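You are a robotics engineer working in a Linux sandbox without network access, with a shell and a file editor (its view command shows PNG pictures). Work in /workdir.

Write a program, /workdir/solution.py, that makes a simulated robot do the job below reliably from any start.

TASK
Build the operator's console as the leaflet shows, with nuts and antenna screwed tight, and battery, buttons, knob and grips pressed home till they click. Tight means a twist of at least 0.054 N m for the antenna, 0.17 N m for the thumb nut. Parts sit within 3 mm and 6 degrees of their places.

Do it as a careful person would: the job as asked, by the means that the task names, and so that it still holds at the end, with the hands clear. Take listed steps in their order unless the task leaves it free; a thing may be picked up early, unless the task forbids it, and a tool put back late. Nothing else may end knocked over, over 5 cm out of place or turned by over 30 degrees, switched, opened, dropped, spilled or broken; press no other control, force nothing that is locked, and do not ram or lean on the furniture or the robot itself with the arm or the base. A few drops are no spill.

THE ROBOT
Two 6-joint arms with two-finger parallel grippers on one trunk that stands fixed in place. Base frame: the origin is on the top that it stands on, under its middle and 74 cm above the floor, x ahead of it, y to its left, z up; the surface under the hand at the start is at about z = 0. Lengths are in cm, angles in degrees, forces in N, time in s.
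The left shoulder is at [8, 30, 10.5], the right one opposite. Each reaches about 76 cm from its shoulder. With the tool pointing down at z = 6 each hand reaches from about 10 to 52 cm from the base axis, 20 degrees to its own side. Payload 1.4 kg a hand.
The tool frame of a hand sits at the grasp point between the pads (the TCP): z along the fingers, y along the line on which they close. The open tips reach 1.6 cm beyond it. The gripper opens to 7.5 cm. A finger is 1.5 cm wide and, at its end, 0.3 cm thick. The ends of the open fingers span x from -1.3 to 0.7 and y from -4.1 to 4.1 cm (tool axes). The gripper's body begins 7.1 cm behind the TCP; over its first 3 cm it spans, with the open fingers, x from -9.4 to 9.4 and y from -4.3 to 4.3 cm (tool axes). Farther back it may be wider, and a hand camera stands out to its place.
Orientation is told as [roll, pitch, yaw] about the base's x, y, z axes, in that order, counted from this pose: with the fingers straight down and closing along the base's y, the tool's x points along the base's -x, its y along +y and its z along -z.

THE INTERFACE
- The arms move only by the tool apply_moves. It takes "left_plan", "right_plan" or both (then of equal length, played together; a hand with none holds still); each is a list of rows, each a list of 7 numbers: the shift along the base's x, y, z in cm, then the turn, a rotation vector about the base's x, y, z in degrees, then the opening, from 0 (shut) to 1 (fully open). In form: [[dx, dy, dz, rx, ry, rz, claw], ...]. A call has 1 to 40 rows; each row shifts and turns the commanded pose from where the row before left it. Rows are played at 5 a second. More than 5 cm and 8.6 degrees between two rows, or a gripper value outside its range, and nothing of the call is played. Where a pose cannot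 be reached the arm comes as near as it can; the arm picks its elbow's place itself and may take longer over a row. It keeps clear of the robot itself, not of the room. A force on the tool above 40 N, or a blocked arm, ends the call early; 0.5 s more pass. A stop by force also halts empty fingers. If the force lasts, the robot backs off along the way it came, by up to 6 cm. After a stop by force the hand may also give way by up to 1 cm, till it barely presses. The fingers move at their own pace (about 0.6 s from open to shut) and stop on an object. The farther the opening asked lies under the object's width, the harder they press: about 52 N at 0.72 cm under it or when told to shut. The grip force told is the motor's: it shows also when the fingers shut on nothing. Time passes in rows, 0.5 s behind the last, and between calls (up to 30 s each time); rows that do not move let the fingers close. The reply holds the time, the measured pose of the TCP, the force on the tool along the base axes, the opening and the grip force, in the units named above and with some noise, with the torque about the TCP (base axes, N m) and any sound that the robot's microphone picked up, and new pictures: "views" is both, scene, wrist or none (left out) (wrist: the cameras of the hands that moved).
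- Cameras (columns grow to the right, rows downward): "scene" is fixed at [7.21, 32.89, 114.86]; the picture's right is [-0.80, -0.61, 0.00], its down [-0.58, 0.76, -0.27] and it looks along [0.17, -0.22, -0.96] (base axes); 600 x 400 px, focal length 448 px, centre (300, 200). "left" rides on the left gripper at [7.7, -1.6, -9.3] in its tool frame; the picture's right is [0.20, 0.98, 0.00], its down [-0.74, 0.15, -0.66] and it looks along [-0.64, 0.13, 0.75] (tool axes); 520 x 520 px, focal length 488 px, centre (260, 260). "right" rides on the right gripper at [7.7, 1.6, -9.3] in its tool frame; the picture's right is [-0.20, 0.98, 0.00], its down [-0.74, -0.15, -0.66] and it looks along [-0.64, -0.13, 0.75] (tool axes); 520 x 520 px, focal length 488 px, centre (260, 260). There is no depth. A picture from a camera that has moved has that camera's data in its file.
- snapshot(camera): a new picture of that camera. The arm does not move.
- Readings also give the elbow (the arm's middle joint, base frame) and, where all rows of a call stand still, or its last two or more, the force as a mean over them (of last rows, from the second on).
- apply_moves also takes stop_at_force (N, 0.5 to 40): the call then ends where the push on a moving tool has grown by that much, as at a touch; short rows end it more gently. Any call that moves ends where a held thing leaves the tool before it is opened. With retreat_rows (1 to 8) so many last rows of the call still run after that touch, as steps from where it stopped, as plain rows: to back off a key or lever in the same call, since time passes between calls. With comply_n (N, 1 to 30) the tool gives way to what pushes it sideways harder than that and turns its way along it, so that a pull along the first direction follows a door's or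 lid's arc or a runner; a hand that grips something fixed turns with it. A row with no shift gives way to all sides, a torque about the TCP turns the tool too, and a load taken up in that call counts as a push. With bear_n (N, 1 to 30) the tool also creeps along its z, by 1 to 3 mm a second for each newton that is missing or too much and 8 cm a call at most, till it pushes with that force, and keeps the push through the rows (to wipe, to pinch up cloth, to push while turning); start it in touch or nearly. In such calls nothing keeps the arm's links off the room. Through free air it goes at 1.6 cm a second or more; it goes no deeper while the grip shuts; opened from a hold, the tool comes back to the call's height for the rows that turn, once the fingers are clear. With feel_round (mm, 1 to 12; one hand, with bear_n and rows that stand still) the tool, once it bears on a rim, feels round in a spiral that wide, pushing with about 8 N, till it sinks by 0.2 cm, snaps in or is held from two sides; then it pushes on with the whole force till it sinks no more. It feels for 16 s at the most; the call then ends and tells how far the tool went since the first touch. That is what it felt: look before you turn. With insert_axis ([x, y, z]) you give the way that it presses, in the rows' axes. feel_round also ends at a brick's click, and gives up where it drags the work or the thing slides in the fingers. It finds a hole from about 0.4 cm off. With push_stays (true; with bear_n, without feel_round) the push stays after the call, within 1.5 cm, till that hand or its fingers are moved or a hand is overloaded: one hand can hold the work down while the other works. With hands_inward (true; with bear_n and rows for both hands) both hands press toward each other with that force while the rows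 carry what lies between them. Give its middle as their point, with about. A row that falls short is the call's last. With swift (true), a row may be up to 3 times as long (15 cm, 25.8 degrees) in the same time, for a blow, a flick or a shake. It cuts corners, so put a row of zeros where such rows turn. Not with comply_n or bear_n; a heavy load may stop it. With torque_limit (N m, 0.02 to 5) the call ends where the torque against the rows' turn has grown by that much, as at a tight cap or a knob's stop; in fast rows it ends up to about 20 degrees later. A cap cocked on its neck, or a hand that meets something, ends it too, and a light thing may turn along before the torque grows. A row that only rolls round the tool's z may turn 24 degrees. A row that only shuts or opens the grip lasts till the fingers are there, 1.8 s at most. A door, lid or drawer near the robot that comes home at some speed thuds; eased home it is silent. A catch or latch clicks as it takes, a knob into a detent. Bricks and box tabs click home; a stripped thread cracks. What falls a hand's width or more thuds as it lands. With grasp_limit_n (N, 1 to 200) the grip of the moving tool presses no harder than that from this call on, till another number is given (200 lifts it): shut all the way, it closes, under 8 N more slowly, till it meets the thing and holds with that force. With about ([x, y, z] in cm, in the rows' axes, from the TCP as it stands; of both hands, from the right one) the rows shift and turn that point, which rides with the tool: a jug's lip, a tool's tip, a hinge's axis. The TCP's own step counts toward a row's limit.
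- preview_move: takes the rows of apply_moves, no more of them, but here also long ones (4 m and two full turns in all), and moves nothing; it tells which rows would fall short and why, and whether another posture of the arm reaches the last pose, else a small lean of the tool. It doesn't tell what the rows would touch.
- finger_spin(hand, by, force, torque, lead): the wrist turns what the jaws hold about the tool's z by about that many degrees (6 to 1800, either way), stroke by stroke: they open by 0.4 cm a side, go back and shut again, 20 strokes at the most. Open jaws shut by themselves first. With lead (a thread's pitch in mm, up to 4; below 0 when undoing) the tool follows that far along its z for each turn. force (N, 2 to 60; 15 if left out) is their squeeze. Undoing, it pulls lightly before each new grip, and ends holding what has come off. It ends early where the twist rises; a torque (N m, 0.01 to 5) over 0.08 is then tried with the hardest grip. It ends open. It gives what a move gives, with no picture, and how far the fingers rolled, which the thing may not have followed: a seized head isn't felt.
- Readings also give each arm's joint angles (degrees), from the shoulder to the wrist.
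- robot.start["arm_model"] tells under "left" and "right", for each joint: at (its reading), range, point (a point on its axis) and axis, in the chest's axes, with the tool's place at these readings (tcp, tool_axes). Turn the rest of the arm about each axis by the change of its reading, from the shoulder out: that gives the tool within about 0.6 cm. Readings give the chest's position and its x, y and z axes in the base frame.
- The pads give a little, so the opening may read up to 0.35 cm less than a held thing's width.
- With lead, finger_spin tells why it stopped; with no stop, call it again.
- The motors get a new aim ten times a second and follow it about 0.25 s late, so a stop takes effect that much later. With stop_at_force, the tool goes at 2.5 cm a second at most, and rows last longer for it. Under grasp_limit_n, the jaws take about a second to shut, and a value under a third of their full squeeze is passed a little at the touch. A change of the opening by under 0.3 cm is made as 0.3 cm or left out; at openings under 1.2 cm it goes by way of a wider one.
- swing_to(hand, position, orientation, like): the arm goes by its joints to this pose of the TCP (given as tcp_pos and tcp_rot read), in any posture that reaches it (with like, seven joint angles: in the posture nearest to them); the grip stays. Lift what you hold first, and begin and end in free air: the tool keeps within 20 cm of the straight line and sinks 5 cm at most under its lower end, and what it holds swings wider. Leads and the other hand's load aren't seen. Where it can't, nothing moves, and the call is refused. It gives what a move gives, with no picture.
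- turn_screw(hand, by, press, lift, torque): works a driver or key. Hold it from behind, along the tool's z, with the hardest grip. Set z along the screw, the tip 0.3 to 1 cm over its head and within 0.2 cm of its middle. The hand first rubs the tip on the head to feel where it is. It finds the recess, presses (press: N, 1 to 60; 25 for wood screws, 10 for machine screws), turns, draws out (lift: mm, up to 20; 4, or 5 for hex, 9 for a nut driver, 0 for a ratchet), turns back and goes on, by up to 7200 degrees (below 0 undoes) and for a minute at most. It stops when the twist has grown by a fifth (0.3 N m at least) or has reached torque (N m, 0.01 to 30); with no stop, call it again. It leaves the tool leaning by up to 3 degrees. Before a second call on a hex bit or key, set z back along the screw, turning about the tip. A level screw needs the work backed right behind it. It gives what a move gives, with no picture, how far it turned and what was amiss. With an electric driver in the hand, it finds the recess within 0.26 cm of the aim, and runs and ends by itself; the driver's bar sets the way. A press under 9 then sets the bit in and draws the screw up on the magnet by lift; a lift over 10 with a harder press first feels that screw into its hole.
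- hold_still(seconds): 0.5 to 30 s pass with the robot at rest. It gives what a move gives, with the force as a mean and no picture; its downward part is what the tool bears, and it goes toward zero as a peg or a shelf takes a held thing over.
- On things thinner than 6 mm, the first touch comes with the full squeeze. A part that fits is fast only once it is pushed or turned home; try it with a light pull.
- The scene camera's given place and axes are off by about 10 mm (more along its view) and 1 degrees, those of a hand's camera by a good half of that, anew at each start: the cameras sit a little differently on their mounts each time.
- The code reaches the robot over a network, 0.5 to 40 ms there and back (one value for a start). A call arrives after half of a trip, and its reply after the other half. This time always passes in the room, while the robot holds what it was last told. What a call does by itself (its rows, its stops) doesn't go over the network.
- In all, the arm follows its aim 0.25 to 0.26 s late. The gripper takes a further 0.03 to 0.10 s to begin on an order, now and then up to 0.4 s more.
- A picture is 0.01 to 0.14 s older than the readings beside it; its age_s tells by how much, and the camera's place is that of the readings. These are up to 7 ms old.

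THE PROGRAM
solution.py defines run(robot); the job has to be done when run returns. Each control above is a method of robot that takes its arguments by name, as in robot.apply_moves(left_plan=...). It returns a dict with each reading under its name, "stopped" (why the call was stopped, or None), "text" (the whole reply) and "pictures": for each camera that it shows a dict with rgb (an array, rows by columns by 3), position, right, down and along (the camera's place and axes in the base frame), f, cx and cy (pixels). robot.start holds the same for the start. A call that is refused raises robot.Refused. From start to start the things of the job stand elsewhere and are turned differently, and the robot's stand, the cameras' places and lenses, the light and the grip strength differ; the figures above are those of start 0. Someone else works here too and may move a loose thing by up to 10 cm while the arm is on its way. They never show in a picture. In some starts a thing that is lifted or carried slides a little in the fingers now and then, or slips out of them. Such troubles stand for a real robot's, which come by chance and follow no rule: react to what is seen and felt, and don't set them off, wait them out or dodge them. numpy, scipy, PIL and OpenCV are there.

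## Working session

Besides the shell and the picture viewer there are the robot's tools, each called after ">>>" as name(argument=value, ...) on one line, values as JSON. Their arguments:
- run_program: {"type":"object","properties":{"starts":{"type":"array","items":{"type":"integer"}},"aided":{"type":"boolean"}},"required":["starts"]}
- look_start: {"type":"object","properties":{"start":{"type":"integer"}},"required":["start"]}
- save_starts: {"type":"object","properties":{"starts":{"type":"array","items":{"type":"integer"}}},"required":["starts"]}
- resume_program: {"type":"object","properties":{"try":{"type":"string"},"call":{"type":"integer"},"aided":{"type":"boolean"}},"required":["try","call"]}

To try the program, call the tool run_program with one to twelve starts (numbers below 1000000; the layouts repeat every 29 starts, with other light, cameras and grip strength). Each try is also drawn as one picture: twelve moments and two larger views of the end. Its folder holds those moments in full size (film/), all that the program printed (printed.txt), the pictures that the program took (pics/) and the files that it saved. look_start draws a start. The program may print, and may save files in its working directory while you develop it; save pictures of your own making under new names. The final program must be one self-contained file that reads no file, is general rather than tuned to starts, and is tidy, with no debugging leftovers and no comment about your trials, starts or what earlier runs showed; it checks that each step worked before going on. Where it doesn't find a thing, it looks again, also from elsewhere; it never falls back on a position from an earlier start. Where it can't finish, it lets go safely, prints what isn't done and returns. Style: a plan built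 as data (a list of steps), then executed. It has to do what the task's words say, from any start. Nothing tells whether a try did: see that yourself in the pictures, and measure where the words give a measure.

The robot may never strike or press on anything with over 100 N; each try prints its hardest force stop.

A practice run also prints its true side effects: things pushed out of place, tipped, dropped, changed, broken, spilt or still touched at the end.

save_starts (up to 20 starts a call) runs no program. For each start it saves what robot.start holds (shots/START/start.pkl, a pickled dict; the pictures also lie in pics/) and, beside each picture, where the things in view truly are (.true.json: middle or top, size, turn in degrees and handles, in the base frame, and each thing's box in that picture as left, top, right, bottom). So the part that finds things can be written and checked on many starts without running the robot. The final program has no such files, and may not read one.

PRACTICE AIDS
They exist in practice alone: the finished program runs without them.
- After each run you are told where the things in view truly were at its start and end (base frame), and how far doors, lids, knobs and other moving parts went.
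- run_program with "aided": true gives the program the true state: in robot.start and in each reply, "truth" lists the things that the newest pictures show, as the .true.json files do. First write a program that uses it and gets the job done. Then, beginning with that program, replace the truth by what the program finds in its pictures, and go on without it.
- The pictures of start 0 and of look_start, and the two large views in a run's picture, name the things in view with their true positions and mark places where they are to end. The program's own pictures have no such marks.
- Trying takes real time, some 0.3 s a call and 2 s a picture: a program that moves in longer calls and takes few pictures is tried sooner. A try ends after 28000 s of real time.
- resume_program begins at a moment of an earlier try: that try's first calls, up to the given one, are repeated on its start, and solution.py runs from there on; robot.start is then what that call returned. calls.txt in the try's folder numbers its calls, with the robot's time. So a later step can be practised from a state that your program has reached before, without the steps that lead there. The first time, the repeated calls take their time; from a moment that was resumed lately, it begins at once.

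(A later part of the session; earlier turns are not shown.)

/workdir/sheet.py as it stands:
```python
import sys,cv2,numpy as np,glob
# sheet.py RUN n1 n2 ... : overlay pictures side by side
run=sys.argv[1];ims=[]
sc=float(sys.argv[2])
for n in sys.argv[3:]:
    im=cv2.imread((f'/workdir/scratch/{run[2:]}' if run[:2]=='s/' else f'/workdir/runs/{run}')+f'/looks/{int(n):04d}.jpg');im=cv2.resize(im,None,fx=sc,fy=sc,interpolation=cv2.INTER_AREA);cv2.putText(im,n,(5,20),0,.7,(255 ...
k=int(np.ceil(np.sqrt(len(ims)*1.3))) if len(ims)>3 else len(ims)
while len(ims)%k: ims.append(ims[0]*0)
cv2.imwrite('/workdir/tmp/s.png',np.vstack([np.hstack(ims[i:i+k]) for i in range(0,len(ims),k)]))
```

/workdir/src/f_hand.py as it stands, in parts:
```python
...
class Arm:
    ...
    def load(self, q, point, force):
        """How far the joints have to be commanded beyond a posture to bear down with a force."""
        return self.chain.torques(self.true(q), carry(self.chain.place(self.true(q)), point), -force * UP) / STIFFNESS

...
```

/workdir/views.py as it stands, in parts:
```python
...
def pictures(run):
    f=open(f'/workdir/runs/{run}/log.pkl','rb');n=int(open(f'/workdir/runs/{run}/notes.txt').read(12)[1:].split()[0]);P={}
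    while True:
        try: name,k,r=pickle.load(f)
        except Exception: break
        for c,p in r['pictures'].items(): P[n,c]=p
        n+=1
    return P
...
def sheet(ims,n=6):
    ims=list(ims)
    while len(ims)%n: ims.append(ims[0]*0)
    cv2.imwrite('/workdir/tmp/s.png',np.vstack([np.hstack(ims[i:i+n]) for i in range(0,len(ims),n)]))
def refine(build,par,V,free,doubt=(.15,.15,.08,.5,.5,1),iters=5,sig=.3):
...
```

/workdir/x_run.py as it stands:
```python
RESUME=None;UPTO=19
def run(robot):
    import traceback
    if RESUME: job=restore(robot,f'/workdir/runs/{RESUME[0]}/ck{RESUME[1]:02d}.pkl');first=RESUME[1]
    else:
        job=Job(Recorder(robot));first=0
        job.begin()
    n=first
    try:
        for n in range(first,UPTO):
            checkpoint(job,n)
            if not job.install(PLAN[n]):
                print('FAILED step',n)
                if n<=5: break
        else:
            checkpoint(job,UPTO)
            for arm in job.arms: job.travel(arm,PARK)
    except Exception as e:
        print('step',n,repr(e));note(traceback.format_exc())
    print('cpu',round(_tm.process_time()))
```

```bash
cd /workdir; for r in runs/029_start*; do echo "$r first $(stat -c %y $r/ck00.pkl | cut -c12-19) last $(stat -c %y $r/notes.txt | cut -c12-19) film $(stat -c %y $r/film.png | cut -c12-19) calls $(wc -l < $r/calls.txt) pics $(ls $r/pics/*.png | wc -l)"; done; nproc; df -h /workdir | tail -1; du -sh runs/029_start4 runs/029_start4/*  | sort -h | tail -5
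```

```text
runs/029_start1 first 13:09:19 last 13:33:58 film 00:00:00 calls 485 pics 336
runs/029_start10 first 13:10:43 last 14:03:16 film 00:00:00 calls 1103 pics 299
runs/029_start11 first 13:10:04 last 13:54:19 film 00:00:00 calls 1172 pics 364
runs/029_start12 first 13:09:02 last 14:07:07 film 00:00:00 calls 1171 pics 315
runs/029_start2 first 13:10:30 last 14:22:44 film 00:00:00 calls 1607 pics 497
runs/029_start3 first 13:09:27 last 13:24:15 film 00:00:00 calls 591 pics 158
runs/029_start4 first 13:09:49 last 14:05:56 film 00:00:00 calls 1196 pics 326
runs/029_start5 first 13:09:06 last 14:16:02 film 00:00:00 calls 1436 pics 355
runs/029_start6 first 13:10:44 last 13:31:22 film 00:00:00 calls 436 pics 310
runs/029_start7 first 13:10:33 last 15:12:53 film 00:00:00 calls 2964 pics 1096
runs/029_start8 first 13:09:59 last 14:01:40 film 00:00:00 calls 1105 pics 305
runs/029_start9 first 13:09:08 last 14:11:04 film 00:00:00 calls 1346 pics 338
2
/dev/vda        252G  7.6G   74G  10% /
236M	runs/029_start4
```

```bash
cd /workdir; sed -n '/CHECKPOINT 5 /,/^\[208 /p' runs/029_start1/notes.txt | grep -v "track\|late\|LOOK\|blob\|trim" | sed 's/  */ /g' | cut -c1-170 | head -40; echo; sed -n '/CHECKPOINT 5 /,/^\[204 /p' runs/029_start6/notes.txt | grep -v "late\|LOOK\|trim" | sed 's/  */ /g' | cut -c1-190 | head -30
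```

```text
[179 286s] CHECKPOINT 5 call 179
[182 296s] FOUND face panel [ 45.71 29.1 -85.31] False
[182 296s] PLAN face panel 9.30 left [45.7 29.09] lean [16. -0.] None
[183 302s] home 14.38 over 6.73 tilt 10.90
[185 304s] home 1.20 over 0.56 tilt 0.11
[187 306s] home 1.02 over 0.45 tilt 0.55
[188 307s] settle 0.18
[190 308s] GRIP face panel left opening 2.38 pad in part [0.06 0.01 1.46] off [-0.09 0.01 -0.14 -0.38 -0.55 0.53]
[191 312s] held 1 edges 0.16 like 0.67 surprise 3.44 [ 0.03 -0.01 -0.06 -0.28 -1.98 -0.06]
[191 312s] held 4 edges 0.68 like 0.73 surprise 4.78 [ 0.24 -0.01 -0.59 -0.39 -6.87 -0.1 ]
[191 312s] SLID 29.21 12.37 [ 0.24 -0.01 -0.59 -0.39 -6.87 -0.1 ]
[191 312s] TROUBLE the hand cannot get there with this grip
[192 315s] held 1 edges 0.25 like 0.58 surprise 38.76 [-0.07 0.1 -0.31 1.01 2.51 0.74]
[192 315s] held 4 edges 0.52 like 0.61 surprise 14.88 [-0.08 0.14 -0.03 4.57 1.25 0.69]
[192 315s] SLID 29.21 10.18 [-0.08 0.14 -0.03 4.57 1.25 0.69]
[193 317s] held 1 edges 0.26 like 0.51 surprise 27.16 [-0.03 0.07 -0.24 1.15 2.38 0.28]
[193 317s] held 4 edges 0.48 like 0.51 surprise 11.20 [-0.03 0.09 -0.01 3.98 1.72 0.08]
[207 325s] PLAN face panel 8.94 left [17.06 -0.01] lean [16. -0.] None

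[179 275s] CHECKPOINT 5 call 179
[179 275s] PLAN face panel 13.60 left [54.77 46.27] lean [16. -0.] [39. 38.]
[181 282s] track face panel 0.00 edges 0.05 like 0.52 surprise 3.30 share 0.31 bare 0.02 [-0.01 0.2 -0.01] False
[181 282s] track face panel 0.70 edges 0.20 like 0.57 surprise 15.48 share 0.31 bare 0.02 [-1.83 1.55 0.05] False
[181 282s] blob 128178 [58.82 47.98] [('leaflet', '0.09 0.46 0.65'), ('face panel', '0.06 0.10 0.51'), ('ball in its dish', '0.05 0.20 0.55')]
[181 282s] TROUBLE the face panel is not where it was
[182 284s] blob 38219 [61.83 49.47] [('face panel', '0.14 0.22 0.26'), ('face panel', '0.14 0.24 0.23'), ('yellow button', '0.09 0.42 0.39')]
[182 284s] blob 24314 [95.7 43.91] [('leaflet', '0.41 0.58 0.19'), ('leaflet', '0.28 0.37 0.21'), ('case', '0.06 0.13 0.93')]
[183 290s] blob 103213 [55.57 47.02] [('face panel', '0.59 0.88 0.85'), ('face panel', '0.27 0.40 0.85'), ('face panel', '0.09 0.21 0.65')]
[183 290s] FOUND face panel [ 54.74 46.23 -161.64] False
[183 290s] track face panel 0.00 edges 0.88 like 0.80 surprise 10.40 share 0.85 bare 0.06 [-0. -0.02 -0.22] True
[183 290s] blob 850 [49.2 32.73] [('yellow button', '0.72 0.89 0.50'), ('thumb nut', '0.28 0.59 0.50')]
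[183 290s] PLAN face panel 13.62 left [54.89 46.25] lean [16. -0.] [39. 38.]
[184 295s] track face panel 0.00 edges 0.26 like 0.73 surprise 27.69 share 0.33 bare 0.02 [-0.37 -0.04 0.27] False
[184 295s] track face panel 0.70 edges 0.76 like 0.76 surprise 17.82 share 0.33 bare 0.02 [-0.85 -0.08 -0.03] True
[184 295s] blob 16066 [91.67 62.38] [('leaflet', '0.10 0.26 0.19'), ('case', '0.05 0.15 0.53'), ('case', '0.04 0.11 0.51')]
[184 295s] blob 3981 [72.22 79. ] [('case', '0.11 0.30 0.14'), ('leaflet', '0.07 0.20 0.18'), ('case', '0.01 0.07 0.49')]
[184 295s] blob 2691 [82.65 41.46] [('dust boot', '0.09 0.25 0.99')]
[184 295s] home 11.96 over 4.14 tilt 4.73
[187 298s] track face panel 0.00 edges 0.37 like 0.66 surprise 1.76 share 0.32 bare 0.05 [ 0.07 -0.06 -0.02] False
[187 298s] track face panel 0.70 edges 0.78 like 0.78 surprise 4.96 share 0.32 bare 0.05 [ 0.88 -0.07 0. ] True
[187 298s] blob 14557 [91.95 62.8 ] [('case', '0.09 0.25 0.44'), ('case', '0.07 0.22 0.46'), ('case', '0.04 0.13 0.59')]
[187 298s] blob 2577 [72.54 78.89] [('case', '0.10 0.34 0.10'), ('case', '0.03 0.10 0.41'), ('case', '0.02 0.12 0.23')]
[187 298s] blob 1931 [81.75 42.15] [('dial knob', '0.16 0.35 1.00'), ('dust boot', '0.12 0.32 0.93')]
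[187 298s] home 11.78 over 1.65 tilt 0.82
[191 303s] track face panel 0.00 edges 0.75 like 0.82 surprise 5.91 share 0.33 bare 0.02 [0.12 0.08 0.05] True
[191 303s] blob 8808 [86.25 59.85] [('case', '0.10 0.36 0.32'), ('case', '0.05 0.20 0.33'), ('case', '0.02 0.12 0.61')]
[191 303s] blob 1117 [70.21 76.91] [('dust boot', '0.19 0.39 0.53'), ('white button', '0.15 0.20 0.86'), ('dial knob', '0.15 0.26 0.82')]
[191 303s] blob 135 [78.91 41.4 ] [('dust boot', '0.46 1.00 0.17'), ('dial knob', '0.00 0.00 0.35'), ('white button', '0.00 0.00 0.21')]
[191 303s] home 1.38 over 0.09 tilt 0.52
```

```bash
cd /workdir; python sheet.py 029_start1 0.36 190 191 192 193 206 208 2>&1 | tail -1; ls runs/029_start1/looks | sed -n '/^018[0-9]/,/^021/p' | tr '\n' ' '; ls runs/029_start6/looks | sed -n '/^018[0-9]/,/^021/p' | tr '\n' ' '
```

```text
0180.jpg 0182.jpg 0183.jpg 0185.jpg 0187.jpg 0188.jpg 0190.jpg 0191.jpg 0192.jpg 0193.jpg 0198.jpg 0208.jpg 0209.jpg 0211.jpg 0181.jpg 0182.jpg 0183.jpg 0184.jpg 0187.jpg 0191.jpg 0194.jpg 0195.jpg 0197.jpg 0198.jpg 0203.jpg 0204.jpg 0205.jpg 0206.jpg 0207.jpg 0208.jpg 0209.jpg 0210.jpg 
```

```bash
cd /workdir; cat > sheet.py <<'E'
import sys,cv2,numpy as np,glob
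# sheet.py RUN scale n1 n2 ... [RUN2 n...] : overlay pictures side by side
run=sys.argv[1];ims=[]
sc=float(sys.argv[2])
for n in sys.argv[3:]:
    if 'start' in n: run=n;continue
    im=cv2.imread((f'/workdir/scratch/{run[2:]}' if run[:2]=='s/' else f'/workdir/runs/{run}')+f'/looks/{int(n):04d}.jpg')
    if im is None: print('no',n);continue
    im=cv2.resize(im,None,fx=sc,fy=sc,interpolation=cv2.INTER_AREA);cv2.putText(im,n,(5,20),0,.7,(255,255,255),2);ims.append(im)
k=min(len(ims),int(1600/ims[0].shape[1]))
while len(ims)%k: ims.append(ims[0]*0)
cv2.imwrite('/workdir/tmp/s.png',np.vstack([np.hstack(ims[i:i+k]) for i in range(0,len(ims),k)]))
E
python sheet.py 029_start1 0.38 190 191 192 193 198 208 029_start6 181 184 187 198 203 204
```

```text
(no output)
```

View /workdir/tmp/s.png

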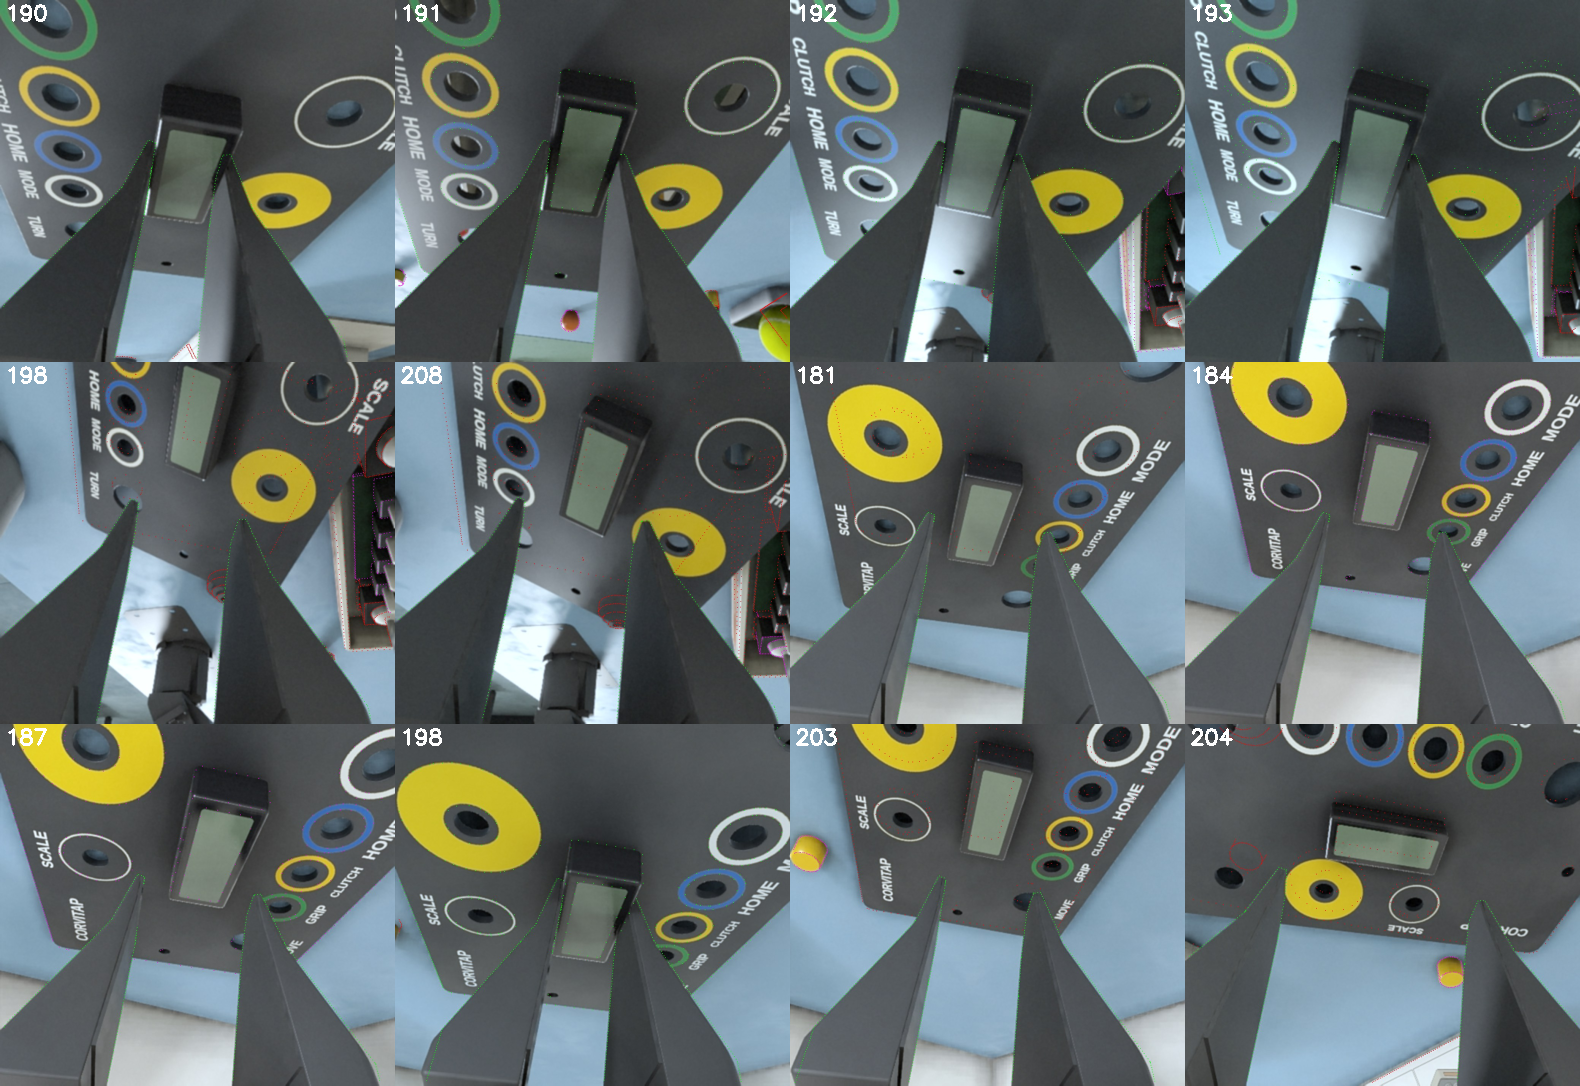

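```bash
cd /workdir; cat replay.py fake.py t27.py | cut -c1-220; python - <<'E'
import pickle,re,collections
for s,a,b in ((3,100,135),(9,905,930),(11,270,300),(11,450,462),(11,690,703),(11,935,961),(2,1405,1466)):
    f=open(f'/workdir/runs/029_start{s}/log.pkl','rb');n=0;C=collections.Counter()
    while n<=b:
        nm,k,r=pickle.load(f)
        if n>=a and (nm=='preview_move' or 'out of reach' in r['text']): C[(nm[:4],[x for x in k if 'plan' in x][0][0],re.sub(r'[-0-9.]+','N',' '.join(l for l in r['text'].split('\n') if nm=='preview_move' or 'reach' in l))[:230])]+=1
        n+=1
    print(s,a,b)
    for k,v in C.most_common(4): print('   ',v,k)
E
```

```text
# replay.py RUN [upto]: feeds a log's pictures through the world model (cwd scratch)
import sys,pickle,json,glob
exec(open('/workdir/lib.py').read())
def entries(run):
    f=open(f'/workdir/runs/{run}/log.pkl','rb')
    while True:
        try: name,k,r=pickle.load(f)
        except EOFError: return
        for p in r['pictures'].values(): p['rgb']=cv2.imdecode(p['png'],1)[:,:,::-1]
        yield name,k,r
def truths(s):
    out=[]
    for f in glob.glob(f'/workdir/shots/{s%29}/pics/*.true.json'):
        d=json.load(open(f));d=d if isinstance(d,list) else d.get('things',d)
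        out+=[(t['name'],np.array(t.get('centre') or t.get('middle')),t.get('yaw',0)) for t in d]
    return out
class R: pass
def replay(run):
    _os.makedirs(run,exist_ok=True);_os.chdir(run)
    global _LOG;_LOG=None
    it=entries(run);r=R();r.start=next(it)[2];job=Job(r);_STATE['calls']=0
    for a in job.arms: job.look(a,r.start)
    for n,(name,k,rep) in enumerate(it,1):
        _STATE['calls']=n
        for a in job.arms:
            if a.name+'_tcp_pos' in rep: a.read(rep)
        for a in job.arms:
            if a.name in rep['pictures']: job.look(a,rep)
    _os.chdir('..');return job
if __name__=='__main__' and sys.argv[0].endswith('replay.py'):
  for run in sys.argv[1:]:
    t0=_tm.process_time();job=replay(run);w=job.world;tr=truths(int(run.split('start')[1]));bad=[]
    for t in w.things:
        c=[norm(p[:2]-w.state[t.slots[:2]]) for n,p,y in tr if n==t.kind.name]
        if t.known and len(c) and min(c)>1.5 and (t.kind.count==1 or len({tuple(p.round()) for n,p,y in tr if n==t.kind.name})==2): bad.append((t.kind.name,round(min(c),1)))
    print(run,'missing',[t.kind.name for t in w.things if not t.known],'off',bad,'cpu',round(_tm.process_time()-t0),[a.mounted for a in job.arms])
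# a kinematic stand-in for the robot, to catch slips of the pen before a real try
import sys,pickle;sys.path.insert(0,'/workdir')
exec(open('/workdir/lib.py').read())
class Fake:
    Refused=ValueError
    def __init__(s,n):
        s.start=pickle.load(open(f'/workdir/shots/{n}/start.pkl','rb'));s.st=dict(s.start)
        s.c={h:Chain(s.start['arm_model'][h],np.array(s.start['chest position'])) for h in MOUNTS};s.q={h:c.rest.copy() for h,c in s.c.items()};s.T={h:c.tool.copy() for h,c in s.c.items()}
    def out(s,h):
        s.q[h]=s.c[h].solve(s.T[h],s.q[h])[0];T=s.T[h]
        s.st={**s.st,h+'_tcp_pos':T[:3,3].tolist(),h+'_tcp_rot':Rotation.from_matrix(T[:3,:3]@DOWN).as_euler('xyz',degrees=True).tolist(),h+'_joint angles':np.insert(s.q[h],2,0).tolist(),'text':'','pictures':{h:{**s.star
    def apply_moves(s,left_plan=None,right_plan=None,**k):
        h='left' if left_plan else 'right'
        for r in left_plan or right_plan:
            assert norm(r[:3])<=5 and norm(r[3:6])<=8.6,r
            s.T[h]=pose(s.T[h][:3,3]+r[:3],turn(r[3:6])@s.T[h][:3,:3]);s.st['clock']+=.2;s.out(h);assert s.c[h].margin(s.q[h])>0
        s.st[h+'_opening']=r[6]*7.5
        return s.out(h)
    def swing_to(s,hand,**k): return s.out(hand)
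    def snapshot(s,camera): return s.out(camera)
if True:
    exec(open('/workdir/'+sys.argv[1]).read());run(Fake(int(sys.argv[2])))
exec(open('/workdir/replay.py').read())
cases=pickle.load(open('/workdir/tmp/cases.pkl','rb'))
Room.permits=lambda s,t,o:True
for s in map(int,sys.argv[1:]):
    r=R();r.start=pickle.load(open(f'/workdir/shots/{s}/start.pkl','rb'));job=Job(r);w=job.world
    c=cases[s];w.put(w.case,c);job.wall=c[1]+58;w.put(w.things[1],(c[0]+24.5,c[1],-90))
    for n,p,y in truths(s):
        ts=[t for t in w.things if t.kind.name==n]
        if any(t.known and norm(w.state[t.slots[:2]]-p[:2])<1 for t in ts): continue
        t=next((t for t in ts if not t.known),None)
        if t: w.put(t,(*p[:2],y))
    out=[];t0=_tm.process_time();rng=np.random.default_rng(s)
    for st in PLAN:
        seat=w.frame(w.case)@pose([*st.place,st.seat]);txt=''
        if not w.loose(st.part):
            t=next(t for t in w.things if t.kind.name==st.part and not t.known);w.put(t,(20,[-12,12][s%2],0));txt='?'
        for k in range(3):
            P=min((Planner([job.room(a,t) for a in job.arms],t,seat,st) for t in w.loose(st.part)),key=lambda p:p.cost)
            lean=np.degrees(np.arcsin(-(P.grip.tool[:3,0])[2]))
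            txt+=f'{P.grip.arm.name[0]}{lean:.0f}'+(f'({P.cost:.0f})' if P.cost>12+8*(P.relay is not None) else '')
            if P.relay is None: break
            txt+='>';w.put(P.thing,(*P.relay[:2,3],yaw_of(P.relay)))
        w.put(P.thing,(*st.place,0),rest=pose(UP*st.seat),parent=w.case);txt=txt.replace('-0','0');out+=[st.part[:4]+':'+txt]*('(' in txt or '>' in txt or st.part[0]=='f')
    print(s,f'{c[0]:.0f},{c[1]:.0f}',*out,f'{_tm.process_time()-t0:.0f}s',flush=True)
3 100 135
    8 ('prev', 'r', 'right hand would fall short: row N, N, N, N, N, N, N, N, N (row N: the arm would meet the other arm; short by N cm and N degrees; no clear posture reaches the last pose from here; it does with the tool turned by [N, N, N] degrees ')
    4 ('prev', 'r', 'right hand would fall short: row N, N, N, N, N, N, N, N, N, N (row N: the arm would meet the other arm; short by N cm and N degrees; no clear posture reaches the last pose from here; it does with the tool turned by [N, N, N] degre')
    2 ('prev', 'l', 'every row is in reach')
    2 ('prev', 'r', 'right hand would fall short: row N, N, N, N, N, N, N, N, N (row N: the arm would meet the other arm; short by N cm and N degrees; no clear posture reaches the last pose from here)')
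9 905 930
    19 ('prev', 'l', 'left hand would fall short: row N, N, N, N, N, N, N, N, N, N (row N: the arm would meet the other arm; short by N cm and N degrees; no clear posture reaches the last pose from here; it does with the tool turned by [N, N, N] degree')
    2 ('prev', 'l', 'left hand would fall short: row N, N, N, N, N, N, N, N, N, N (row N: the arm would meet the other arm; short by N cm and N degrees; another posture of the arm reaches the last pose)')
    1 ('prev', 'l', 'left hand would fall short: row N, N, N, N, N, N, N, N, N, N (row N: the arm would meet the other arm; short by N cm and N degrees; no clear posture reaches the last pose from here)')
11 270 300
    7 ('prev', 'l', 'left hand would fall short: row N, N, N, N, N, N, N, N (row N: the arm would meet the other arm; short by N cm and N degrees; no clear posture reaches the last pose from here)')
    3 ('prev', 'r', 'every row is in reach')
    1 ('prev', 'l', 'left hand would fall short: row N, N, N, N, N, N, N, N, N (row N: the arm would meet the other arm; short by N cm and N degrees; no clear posture reaches the last pose from here)')
11 450 462
    1 ('appl', 'r', 'right hand out of reach, approached as far as the arm can: row N (row N: the arm would meet the other arm; short by N cm and N degrees)')
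11 690 703
    3 ('prev', 'l', "left hand would fall short: row N, N, N, N, N, N, N, N, N (row N: the arm would meet the robot's body; short by N cm and N degrees; another posture of the arm reaches the last pose)")
    2 ('prev', 'l', "left hand would fall short: row N, N, N, N, N, N, N, N (row N: the arm would meet the robot's body; short by N cm and N degrees; another posture of the arm reaches the last pose)")
    2 ('prev', 'l', 'every row is in reach')
    2 ('prev', 'l', "left hand would fall short: row N, N, N, N, N, N, N, N (row N: the arm would meet the robot's body; short by N cm and N degrees; no clear posture reaches the last pose from here; it does with the tool turned by [N, N, N] degrees a")
11 935 961
    1 ('prev', 'l', 'every row is in reach')
2 1405 1466
    1 ('prev', 'l', "left hand would fall short: row N (row N: the arm would meet the robot's body; short by N cm and N degrees; no clear posture reaches the last pose from here; it does with the tool turned by [N, N, N] degrees about the base axes)")
```

```bash
cd /workdir; ls; wc -l src/*; cat go.sh; cat build.py; cat nt.sh
```

```text
__pycache__
backup
build.py
crop.py
dev.py
ed.py
fake.py
go.sh
harness.py
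kin.py
ld.py
lib.py
lk.py
mdl.py
mont.py
nt.sh
old_arm.py
old_geom.py
old_vision.py
pics
replay.py
rig.py
runs
scratch
sheet.py
shots
solution.py
src
start0
t1.py
t10.py
t11.py
t12.py
t13.py
t14.py
t15.py
t16.py
t17.py
t18.py
t19.py
t2.py
t20.py
t21.py
t22.py
t23.py
t24.py
t25.py
t26.py
t27.py
t28.py
t29.py
t3.py
t30.py
t31.py
t32.py
t33.py
t34.py
t35.py
t36.py
t37.py
t4.py
t5.py
t6.py
t7.py
t8.py
t9.py
tmp
views.py
x_base.py
x_guard.py
x_run.py
x_survey.py
  150 src/a_geom.py
  148 src/b_parts.py
  242 src/c_vision.py
   77 src/d_arm.py
  304 src/e_world.py
  226 src/f_hand.py
  156 src/g_paths.py
  140 src/h_plan.py
  357 src/i_job.py
 1800 total
#!/bin/bash
# go.sh [RUN k [UPTO]] : build, fresh or resuming
cd /workdir
if [ -n "$1" ] && [ "$1" != "-" ]; then sed -i "1s/.*/RESUME=('$1',$2);UPTO=${3:-19}/" x_run.py; grep "CHECKPOINT $2 " runs/$1/notes.txt; else sed -i "1s/.*/RESUME=None;UPTO=${2:-19}/" x_run.py; fi
python build.py x_run.py && python -m py_compile solution.py
import sys,glob,re
src="\n\n".join(open(f).read() for f in sorted(glob.glob('/workdir/src/*.py')))
if sys.argv[1:]==['final']:
    src="".join(l for l in src.splitlines(True) if not l.rstrip().endswith('#dbg'))
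    open('/workdir/solution.py','w').write(src)
else:
    lib=src+"\n\n"+open('/workdir/harness.py').read()
    open('/workdir/lib.py','w').write(lib)
    if sys.argv[1:]: open('/workdir/solution.py','w').write(lib+"\n\n"+open(sys.argv[1]).read())
#!/bin/bash
# nt.sh RUN [pattern] : condensed notes
grep -E "${2:-PLAN|GRIP|SUNK|PUSH|TRUTH|SPUN|DONE|TROUBLE|TEXT|STOPPED|Error}" runs/$1/notes.txt | sed 's/  */ /g; s/\[ /[/g' | cut -c1-${W:-170}
```

```bash
cd /workdir; cat src/i_job.py
```

```text
# ----------------------------------------------------------------------------------------------
# The job
# ----------------------------------------------------------------------------------------------

LOOKOUTS = [(31, 8), (13, 11), (46, 8), (47, 26), (33, 25), (22, 32), (13, 50), (30, 46), (47, 44), (44, 58), (28, 60)]
PITCH, IDLE_TWIST = 0.1, 0.05


class Job:
    def __init__(self, robot):
        self.robot, self.world = robot, World()
        self.arms = [Arm(robot, self.world, name) for name in ("left", "right")]
        self.wall = max(45, robot.start["left_tcp_pos"][1] + 8)

    def begin(self):
        for arm in self.arms:
            self.look(arm, self.robot.start)
            arm.sync()
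        self.survey(lambda: all(thing.known for thing in self.world.things))

    def room(self, arm, but=None):
        return Room(arm, self.wall, but)

    def look(self, arm, reply=None):
        reply = reply if reply and arm.name in reply.get("pictures", {}) else self.robot.snapshot(camera=arm.name)
        look = Look(self.world, arm, reply["pictures"][arm.name])
        look.track_all()
        if arm.held and not look.holding:
            shown(look)  #dbg
            raise Trouble("the part has moved in the fingers")
        look.discover()
        if self.world.case.known:
            self.wall = self.world.frame(self.world.case)[1, 3] + 58
        shown(look)  #dbg
        return look

    def cloud(self, arm):
        cloud = hand_cloud(max(arm.opening, arm.claw * WIDEST))
        return np.vstack([cloud, part_cloud(arm.held.kind, arm.grip())]) if arm.held else cloud

    def travel(self, arm, goal, level=CRUISE, **options):
        for other in self.arms:
            if other is not arm and np.abs(other.link - PARK).max() > 5 and goal is not PARK:
                self.travel(other, PARK)
        room, cloud = self.room(arm), self.cloud(arm)
        path = room.route(arm.link, goal, cloud, level)
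        if path is None:
            first, second = room.route(arm.link, PARK, cloud, level), room.route(PARK, goal, cloud, level)
            if first is None or second is None:
                raise Trouble("there is no free way for the arm")
            path = first + second
        return arm.move(path, **options)

    def view(self, spot, distance=34.0):
        """Looks down on a spot of the table with the nearer hand."""
        spot = np.array([*spot[:2], 0.0])
        for arm in sorted(self.arms, key=lambda one: -one.side * spot[1])[:1 if abs(spot[1]) > 12 else 2]:
            for reach in (distance, 0.85 * distance, 1.15 * distance):
                posture = self.room(arm).viewpoint(spot, reach)
                if posture is not None:
                    arm.claw = 1.0
                    with suppress(Trouble):
                        return self.look(arm, self.travel(arm, posture, views="wrist"))
        note("NO VIEW", spot)  #dbg
        return None

    def survey(self, done, shift=0.0):
        """Looks over the table, side by side and from the middle outward, until done() says so."""
        for side in (1, -1):
            for x, y in LOOKOUTS:
                middle = self.world.state[self.world.case.slots[1]] if self.world.case.known else 0
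                if done():
                    return
                if abs(side * y - middle) < 56:
                    self.view([x + shift, side * (y + shift)])

    def find(self, name):
        """The loose things of a kind; looks again, closer and from elsewhere, until there is one."""
        world = self.world
        for shift in (0, -5, 4):
            hints = sorted((hint for hint in world.hints if hint[1] == name), key=lambda hint: -hint[0])
            world.hints = [hint for hint in world.hints if hint[1] != name]
            for _, _, place in hints[:4]:
                if not world.loose(name):
                    self.view(place, 27)
            self.survey(lambda: world.loose(name), shift)
            if world.loose(name):
                return world.loose(name)
        raise Trouble(f"the {name} is nowhere to be seen")

    def base(self, step):
        """The thing that a step's part goes onto, and the part's place on it."""
        bases = [thing for thing in self.world.things if thing.kind.name == step.base and (thing.step or step.base == "case")]
        base = min(bases, key=lambda thing: norm(np.subtract(step.place, thing.step.place)) if thing.step else 0)
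        return base, np.subtract(step.place, base.step.place if base.step else 0)

    def seat(self, step):
        base, place = self.base(step)
        return self.world.ground(base) @ pose([*place, step.seat])

    def home_in(self, arm, target, point, gap, tolerance, lever=0.0):
        """Hovers gap above the pose target(), so that lowering the shoulder alone lands a point of the tool there."""
        look = None
        for count in range(7):
            goal = target()
            height = carry(goal, point)[2]
            miss = norm(arm.miss(goal, point, lever))
            tilt = tilt_of(goal @ inv(arm.tool(arm.lowered(arm.link, point, height))))
            astray = miss > (0.5 if lever else 0.75) or tilt > 3 + 0.5 * count
            note("  home", miss * 10, "over", arm.height(point) - height, "tilt", tilt)  #dbg
            if look and not astray and miss < 1.3 * tolerance and arm.height(point) > height + 0.15:
                break
            if astray:
                hover = arm.lowered(arm.posture(goal, arm.link)[0], point, height + gap)
                arm.move(self.room(arm).column(hover, arm.height(point) - height - gap)[::-1], 0.3)
            if not -0.25 < arm.height(point) - height - gap < 0.45:
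                arm.sink(point, height + gap)
            if look:
                arm.trim(goal, point, lever, tolerance)
            look = self.look(arm)
        return look

    def pick(self, thing, grip):
        arm, world, kind = grip.arm, self.world, thing.kind
        before = world.frame(thing)
        thing.failures.append((self.arms.index(arm), (before @ grip.tool)[:3, :3]))
        arm.claw = (grip.width + GAPE) / WIDEST
        above = self.room(arm).column(arm.posture(before @ grip.tool)[0], 6.5)[-1]
        look = self.look(arm, self.travel(arm, above, views="wrist"))
        if thing not in look.seen:
            world.lose(thing, before[:2, 3])
        if thing not in look.seen or norm((world.frame(thing) - before)[:2, 3]) > 1.5:
            raise Trouble(f"the {kind.name} is not where it was")

        def target():
            return world.frame(thing) @ grip.tool

        if np.isinf(rate(self.room(arm, thing), target(), grip.width + GAPE, 1.5, -0.1)):
            raise Trouble(f"something is in the way of the {kind.name}")
        self.home_in(arm, target, PAD, 0.6, 0.08, 2.0 if kind.period else 0.0)
        self.look(arm, arm.settle(PAD, carry(target(), PAD)[2], views="wrist"))
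        arm.pinch(thing)
        if not kind.period:
            world.state[thing.slots[2]] += yaw_of(inv(world.frame(thing)) @ arm.tool() @ pose(axes=DOWN))
        look = Look(world, arm, self.robot.snapshot(camera=arm.name)["pictures"][arm.name])
        if not look.track(thing, 0.15) or abs(arm.opening - grip.width) > (1.1 if kind.soft else 0.6):
            raise Trouble(f"the fingers have not taken the {kind.name} properly")
        arm.held, arm.hold, thing.known = thing, inv(arm.camera()) @ world.frame(thing), False
        arm.felt = np.zeros(3)
        note("GRIP", kind.name, arm.name, "opening", arm.opening, "pad in part", carry(inv(arm.grip()), PAD), "off", step_of(inv(grip.tool) @ inv(arm.grip())))  #dbg
        shown(look)  #dbg

    def bring(self, arm, frame, rise):
        """Carries the held part to rise above a pose or one that is as good; returns the turn between the two."""
        kind = arm.held.kind
        turns = np.array([pose(yaw=yaw) for yaw in range(0, 360, kind.period or 10)])
        for _ in range(4):
            room, grip = self.room(arm), arm.grip()
            tools = frame @ turns @ inv(grip)
            costs = np.min([rate(room, pose(UP * lift) @ tools, arm.opening + LET_GO, min(rise, 2.5) - lift) + 20 * lift
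                            for lift in (0, 0.4)], axis=0)
            if not np.isfinite(costs.min()):
                raise Trouble("the hand cannot get there with this grip")
            if kind.tight:
                costs -= 0.2 * np.cumprod([np.roll(np.isfinite(costs), count) for count in range(20)], axis=0).sum(0)
            best = costs.argmin()
            self.look(arm, self.travel(arm, room.column(arm.posture(tools[best])[0], rise)[-1], 3, views="wrist"))
            if norm(step_of(inv(grip) @ arm.grip()) / [1, 1, 1, 10, 10, 10]) < 0.5:
                return turns[best]
        raise Trouble("the part keeps sliding in the fingers")

    def let_go(self, arm):
        """Opens the fingers, rises and looks down."""
        arm.held = None
        if arm.pinching:
            arm.spread(LET_GO + (arm.pinching.kind.widths[0] if arm.pinching.kind.soft else arm.opening + 0.2))
        return self.look(arm, arm.move(self.room(arm).column(arm.link, 6.5)[1:], 0.4, views="wrist"))

    def set_down(self, arm, frame):
        thing = arm.held
        frame = frame @ self.bring(arm, frame, 2.5)
        point = arm.grip()[:3, 3]
        arm.move(self.room(arm).column(arm.posture(frame @ inv(arm.grip()), arm.link)[0], 2)[::-1], 0.2, False)
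        arm.sink(point, -0.2, 2)
        arm.relax()
        there = arm.tool() @ arm.grip()
        self.world.put(thing, [*there[:2, 3], yaw_of(there)], (0.3, 0.3, 3))
        self.let_go(arm)

    def fetch(self, step):
        """Takes a step's part in a grip with which it can be fitted; returns the arm that has it."""
        for _ in range(3):
            things = [thing for thing in self.world.things if thing.step == step] or self.find(step.part)
            plans = [Planner([self.room(arm, thing) for arm in self.arms], thing, self.seat(step), step) for thing in things]
            plan = min(plans, key=lambda one: one.cost)
            note("PLAN", step.part, plan.cost, plan.grip.arm.name, plan.frame[:2, 3], "lean", np.degrees(np.arcsin(-plan.grip.tool[2, :2])), None if plan.relay is None else plan.relay[:2, 3])  #dbg
            if not np.isfinite(plan.cost):
                break
            self.pick(plan.thing, plan.grip)
            if plan.relay is None:
                return plan.grip.arm
            self.set_down(plan.grip.arm, plan.relay)
        raise Trouble(f"no grip suits the {step.part}")

    def engage(self, arm, step):
        """Brings the held part into its pocket or onto its pin."""
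        thing, depth = arm.held, step.entry - step.seat
        lever = min(thing.kind.shape.size / 2.7, 11) if thing.kind.period else 0.0
        turned = self.bring(arm, self.seat(step), max(depth + 1.8, 4.6 if lever > 10 else 0))

        def target():
            return self.seat(step) @ turned @ pose(UP * depth) @ inv(arm.grip())

        def touch(aside, tolerance, reach, force):
            """Comes down on the entry and tells how far under it the part seems to have got."""
            point = arm.grip()[:3, 3]
            self.home_in(arm, lambda: target() @ pose(aside), point, 0.6, tolerance, lever)
            arm.sink(point, step.entry - reach, force)
            self.look(arm, arm.play([arm.aim] * 2, views="wrist"))
            note("SUNK", step.part, aside, "below entry", step.entry - arm.height(point), step_of(inv(self.seat(step) @ turned) @ arm.tool() @ arm.grip()))  #dbg
            tell(self, arm.reply, [step.part])  #dbg
            return step.entry - arm.height(point)

        def back_off(under):
            ray = unit(arm.hold[:3, 3])
            arm.felt += ray * under / (arm.camera()[2, :3] @ ray)
            arm.sink(arm.grip()[:3, 3], step.entry + 0.7)

        least, arm.clicked = 0.55 * min(depth, 0.9), False
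        if step.base != "case" or step.action == "screw":
            back_off(touch([0, 0.55, 0], 0.12, 0.5, 3))
            least = 0.2
        for _ in range(5):
            under = touch([0, 0, 0], 0.05, 0.4 if step.action == "screw" else 0.8, 4)
            if under > least or arm.clicked:
                base, place = self.base(step)
                spreads = (0.06, 0.06, 0.3 + 0.8 / max(lever, 1))
                self.world.put(thing, [*place, yaw_of(turned)], spreads, pose(UP * (step.entry - under)), base)
                thing.step, thing.known = step, False
                return
            back_off(under)
            least = 0.2
        raise Trouble(f"the {step.part} does not go in")

    def lay(self, arm, step):
        point = arm.grip()[:3, 3]
        reply = arm.push(point, max(arm.height(point) - step.seat, 0), 3)
        note("PUSH lay", step_of(inv(self.seat(step)) @ arm.tool() @ arm.grip()), reply[arm.name + "_force"])  #dbg
        tell(self, reply, [step.part])  #dbg

    def press(self, arm, step):
        for force in (8, 14, 20):
            if arm.clicked:
                return
            reply = arm.push(arm.grip()[:3, 3], 0.2, force)
            note("PUSH", force, step_of(inv(self.seat(step)) @ arm.tool() @ arm.grip()), reply[arm.name + "_force"])  #dbg
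            tell(self, reply, [step.part])  #dbg
        if not arm.clicked:
            raise Trouble(f"the {step.part} does not click")

    def stroke(self, arm, point, twists, enough, pace):
        """Turns what the hand grips as far as the wrist goes, a little at a time; returns the angle and the twist."""
        postures, done, twist = arm.orbit(arm.tool(), carry(arm.tool(), point), -1)[1:], 0, 0.0
        while done < len(postures) and twist < enough:
            part = postures[done:done + (1 if twist > 0.05 else pace)]
            twists.append(arm.move(part, 0.95, False)[arm.name + "_torque"][2])
            done, twist = done + len(part), twists[-1] - np.median(twists)
            note("SPUN", done * NOTCH, "twist", twist, twists[-1], arm.reply[arm.name + "_force"], "pad", arm.height(PAD))  #dbg
            tell(self, arm.reply, ["thumb nut", "antenna"])  #dbg
        return done * NOTCH, twist

    def regrip(self, arm, thing):
        """Opens the fingers round a part on its thread, turns them back and shuts them again."""
        width, height = arm.opening, thing.rest[2, 3] + thing.kind.level
        arm.relax()
        arm.held = None
        arm.spread(width + 2.0)

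        def target():
            yaw = yaw_of(arm.tool() @ pose(axes=DOWN))
            return pose([*self.world.ground(thing)[:2, 3], height], turn([0, 0, yaw]) @ DOWN) @ pose(-PAD)

        look = self.look(arm, arm.move(arm.orbit(target(), carry(target(), PAD), 1), free=False, views="wrist"))
        note("SPUN back", carry(arm.tool(), PAD) - carry(target(), PAD), "rest", thing.rest[2, 3])  #dbg
        look.gauge(thing)  #dbg
        if abs(arm.height(PAD) - height) > 0.25:
            arm.settle(PAD, height)
        arm.trim(target(), PAD, 0, 0.15)
        arm.pinch(thing)
        note("SPUN grip", carry(arm.tool(), PAD) - carry(target(), PAD), arm.opening)  #dbg
        if abs(arm.opening - width) > 0.35:
            raise Trouble(f"the fingers have missed the {thing.kind.name}")

    def screw(self, arm, step):
        thing, point, twists = arm.held, arm.grip()[:3, 3], [IDLE_TWIST] * 5
        enough, height = thing.kind.tight + 0.11, thing.rest[2, 3]
        arm.relax()
        for _ in range(50):
            angle, twist = self.stroke(arm, point, twists, enough, 4 if height > step.seat + 0.17 else 2)
            height -= PITCH * angle / 360
            thing.rest[2, 3], point = max(height, step.seat), PAD
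            note("STROKE", angle, height, twist)  #dbg
            if twist >= enough:
                return
            if height < step.seat - 0.5:
                break
            self.regrip(arm, thing)
        raise Trouble(f"the {step.part} does not get tight")

    def install(self, step):
        """Does one step of the plan, anew from what is seen where something goes wrong; tells whether it is done."""
        for _ in range(6):
            try:
                arm = self.fetch(step)
                thing = arm.held
                if not thing.step:
                    self.engage(arm, step)
                getattr(self, step.action)(arm, step)
                arm.relax()
                look = self.let_go(arm)
                thing.rest[2, 3], thing.known = step.seat, True
                look.gauge(thing)
                tell(self, arm.reply, [step.part])  #dbg
                note("DONE", step.part)  #dbg
                return True
            except (Trouble, self.robot.Refused) as trouble:
                note("TROUBLE", str(trouble))  #dbg
                self.recover(step)
        return False

    def recover(self, step):
        """Leaves the hands empty and in free air."""
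        for arm in self.arms:
            thing = arm.held
            if thing and not thing.step and arm.opening > 0.5:
                for frame, _ in zip(free_places(self.room(arm), thing.kind, [arm], arm.tool()[:2, 3]), range(4)):
                    with suppress(Trouble):
                        self.set_down(arm, frame)
                        break
            elif thing and not thing.step:
                self.world.lose(thing, arm.tool()[:2, 3])
            if arm.pinching or arm.height(PAD) < CRUISE:
                with suppress(Trouble):
                    self.let_go(arm)
        for thing in self.world.things:
            thing.known |= thing.step == step


def run(robot):
    job, undone = Job(robot), list(PLAN)
    job.begin()
    while undone and job.install(undone[0]):
        undone.pop(0)
    for arm in job.arms:
        with suppress(Trouble, robot.Refused):
            job.travel(arm, PARK)
    print("Not done: " + ", ".join(step.part for step in undone) if undone else "The console is built.")
```

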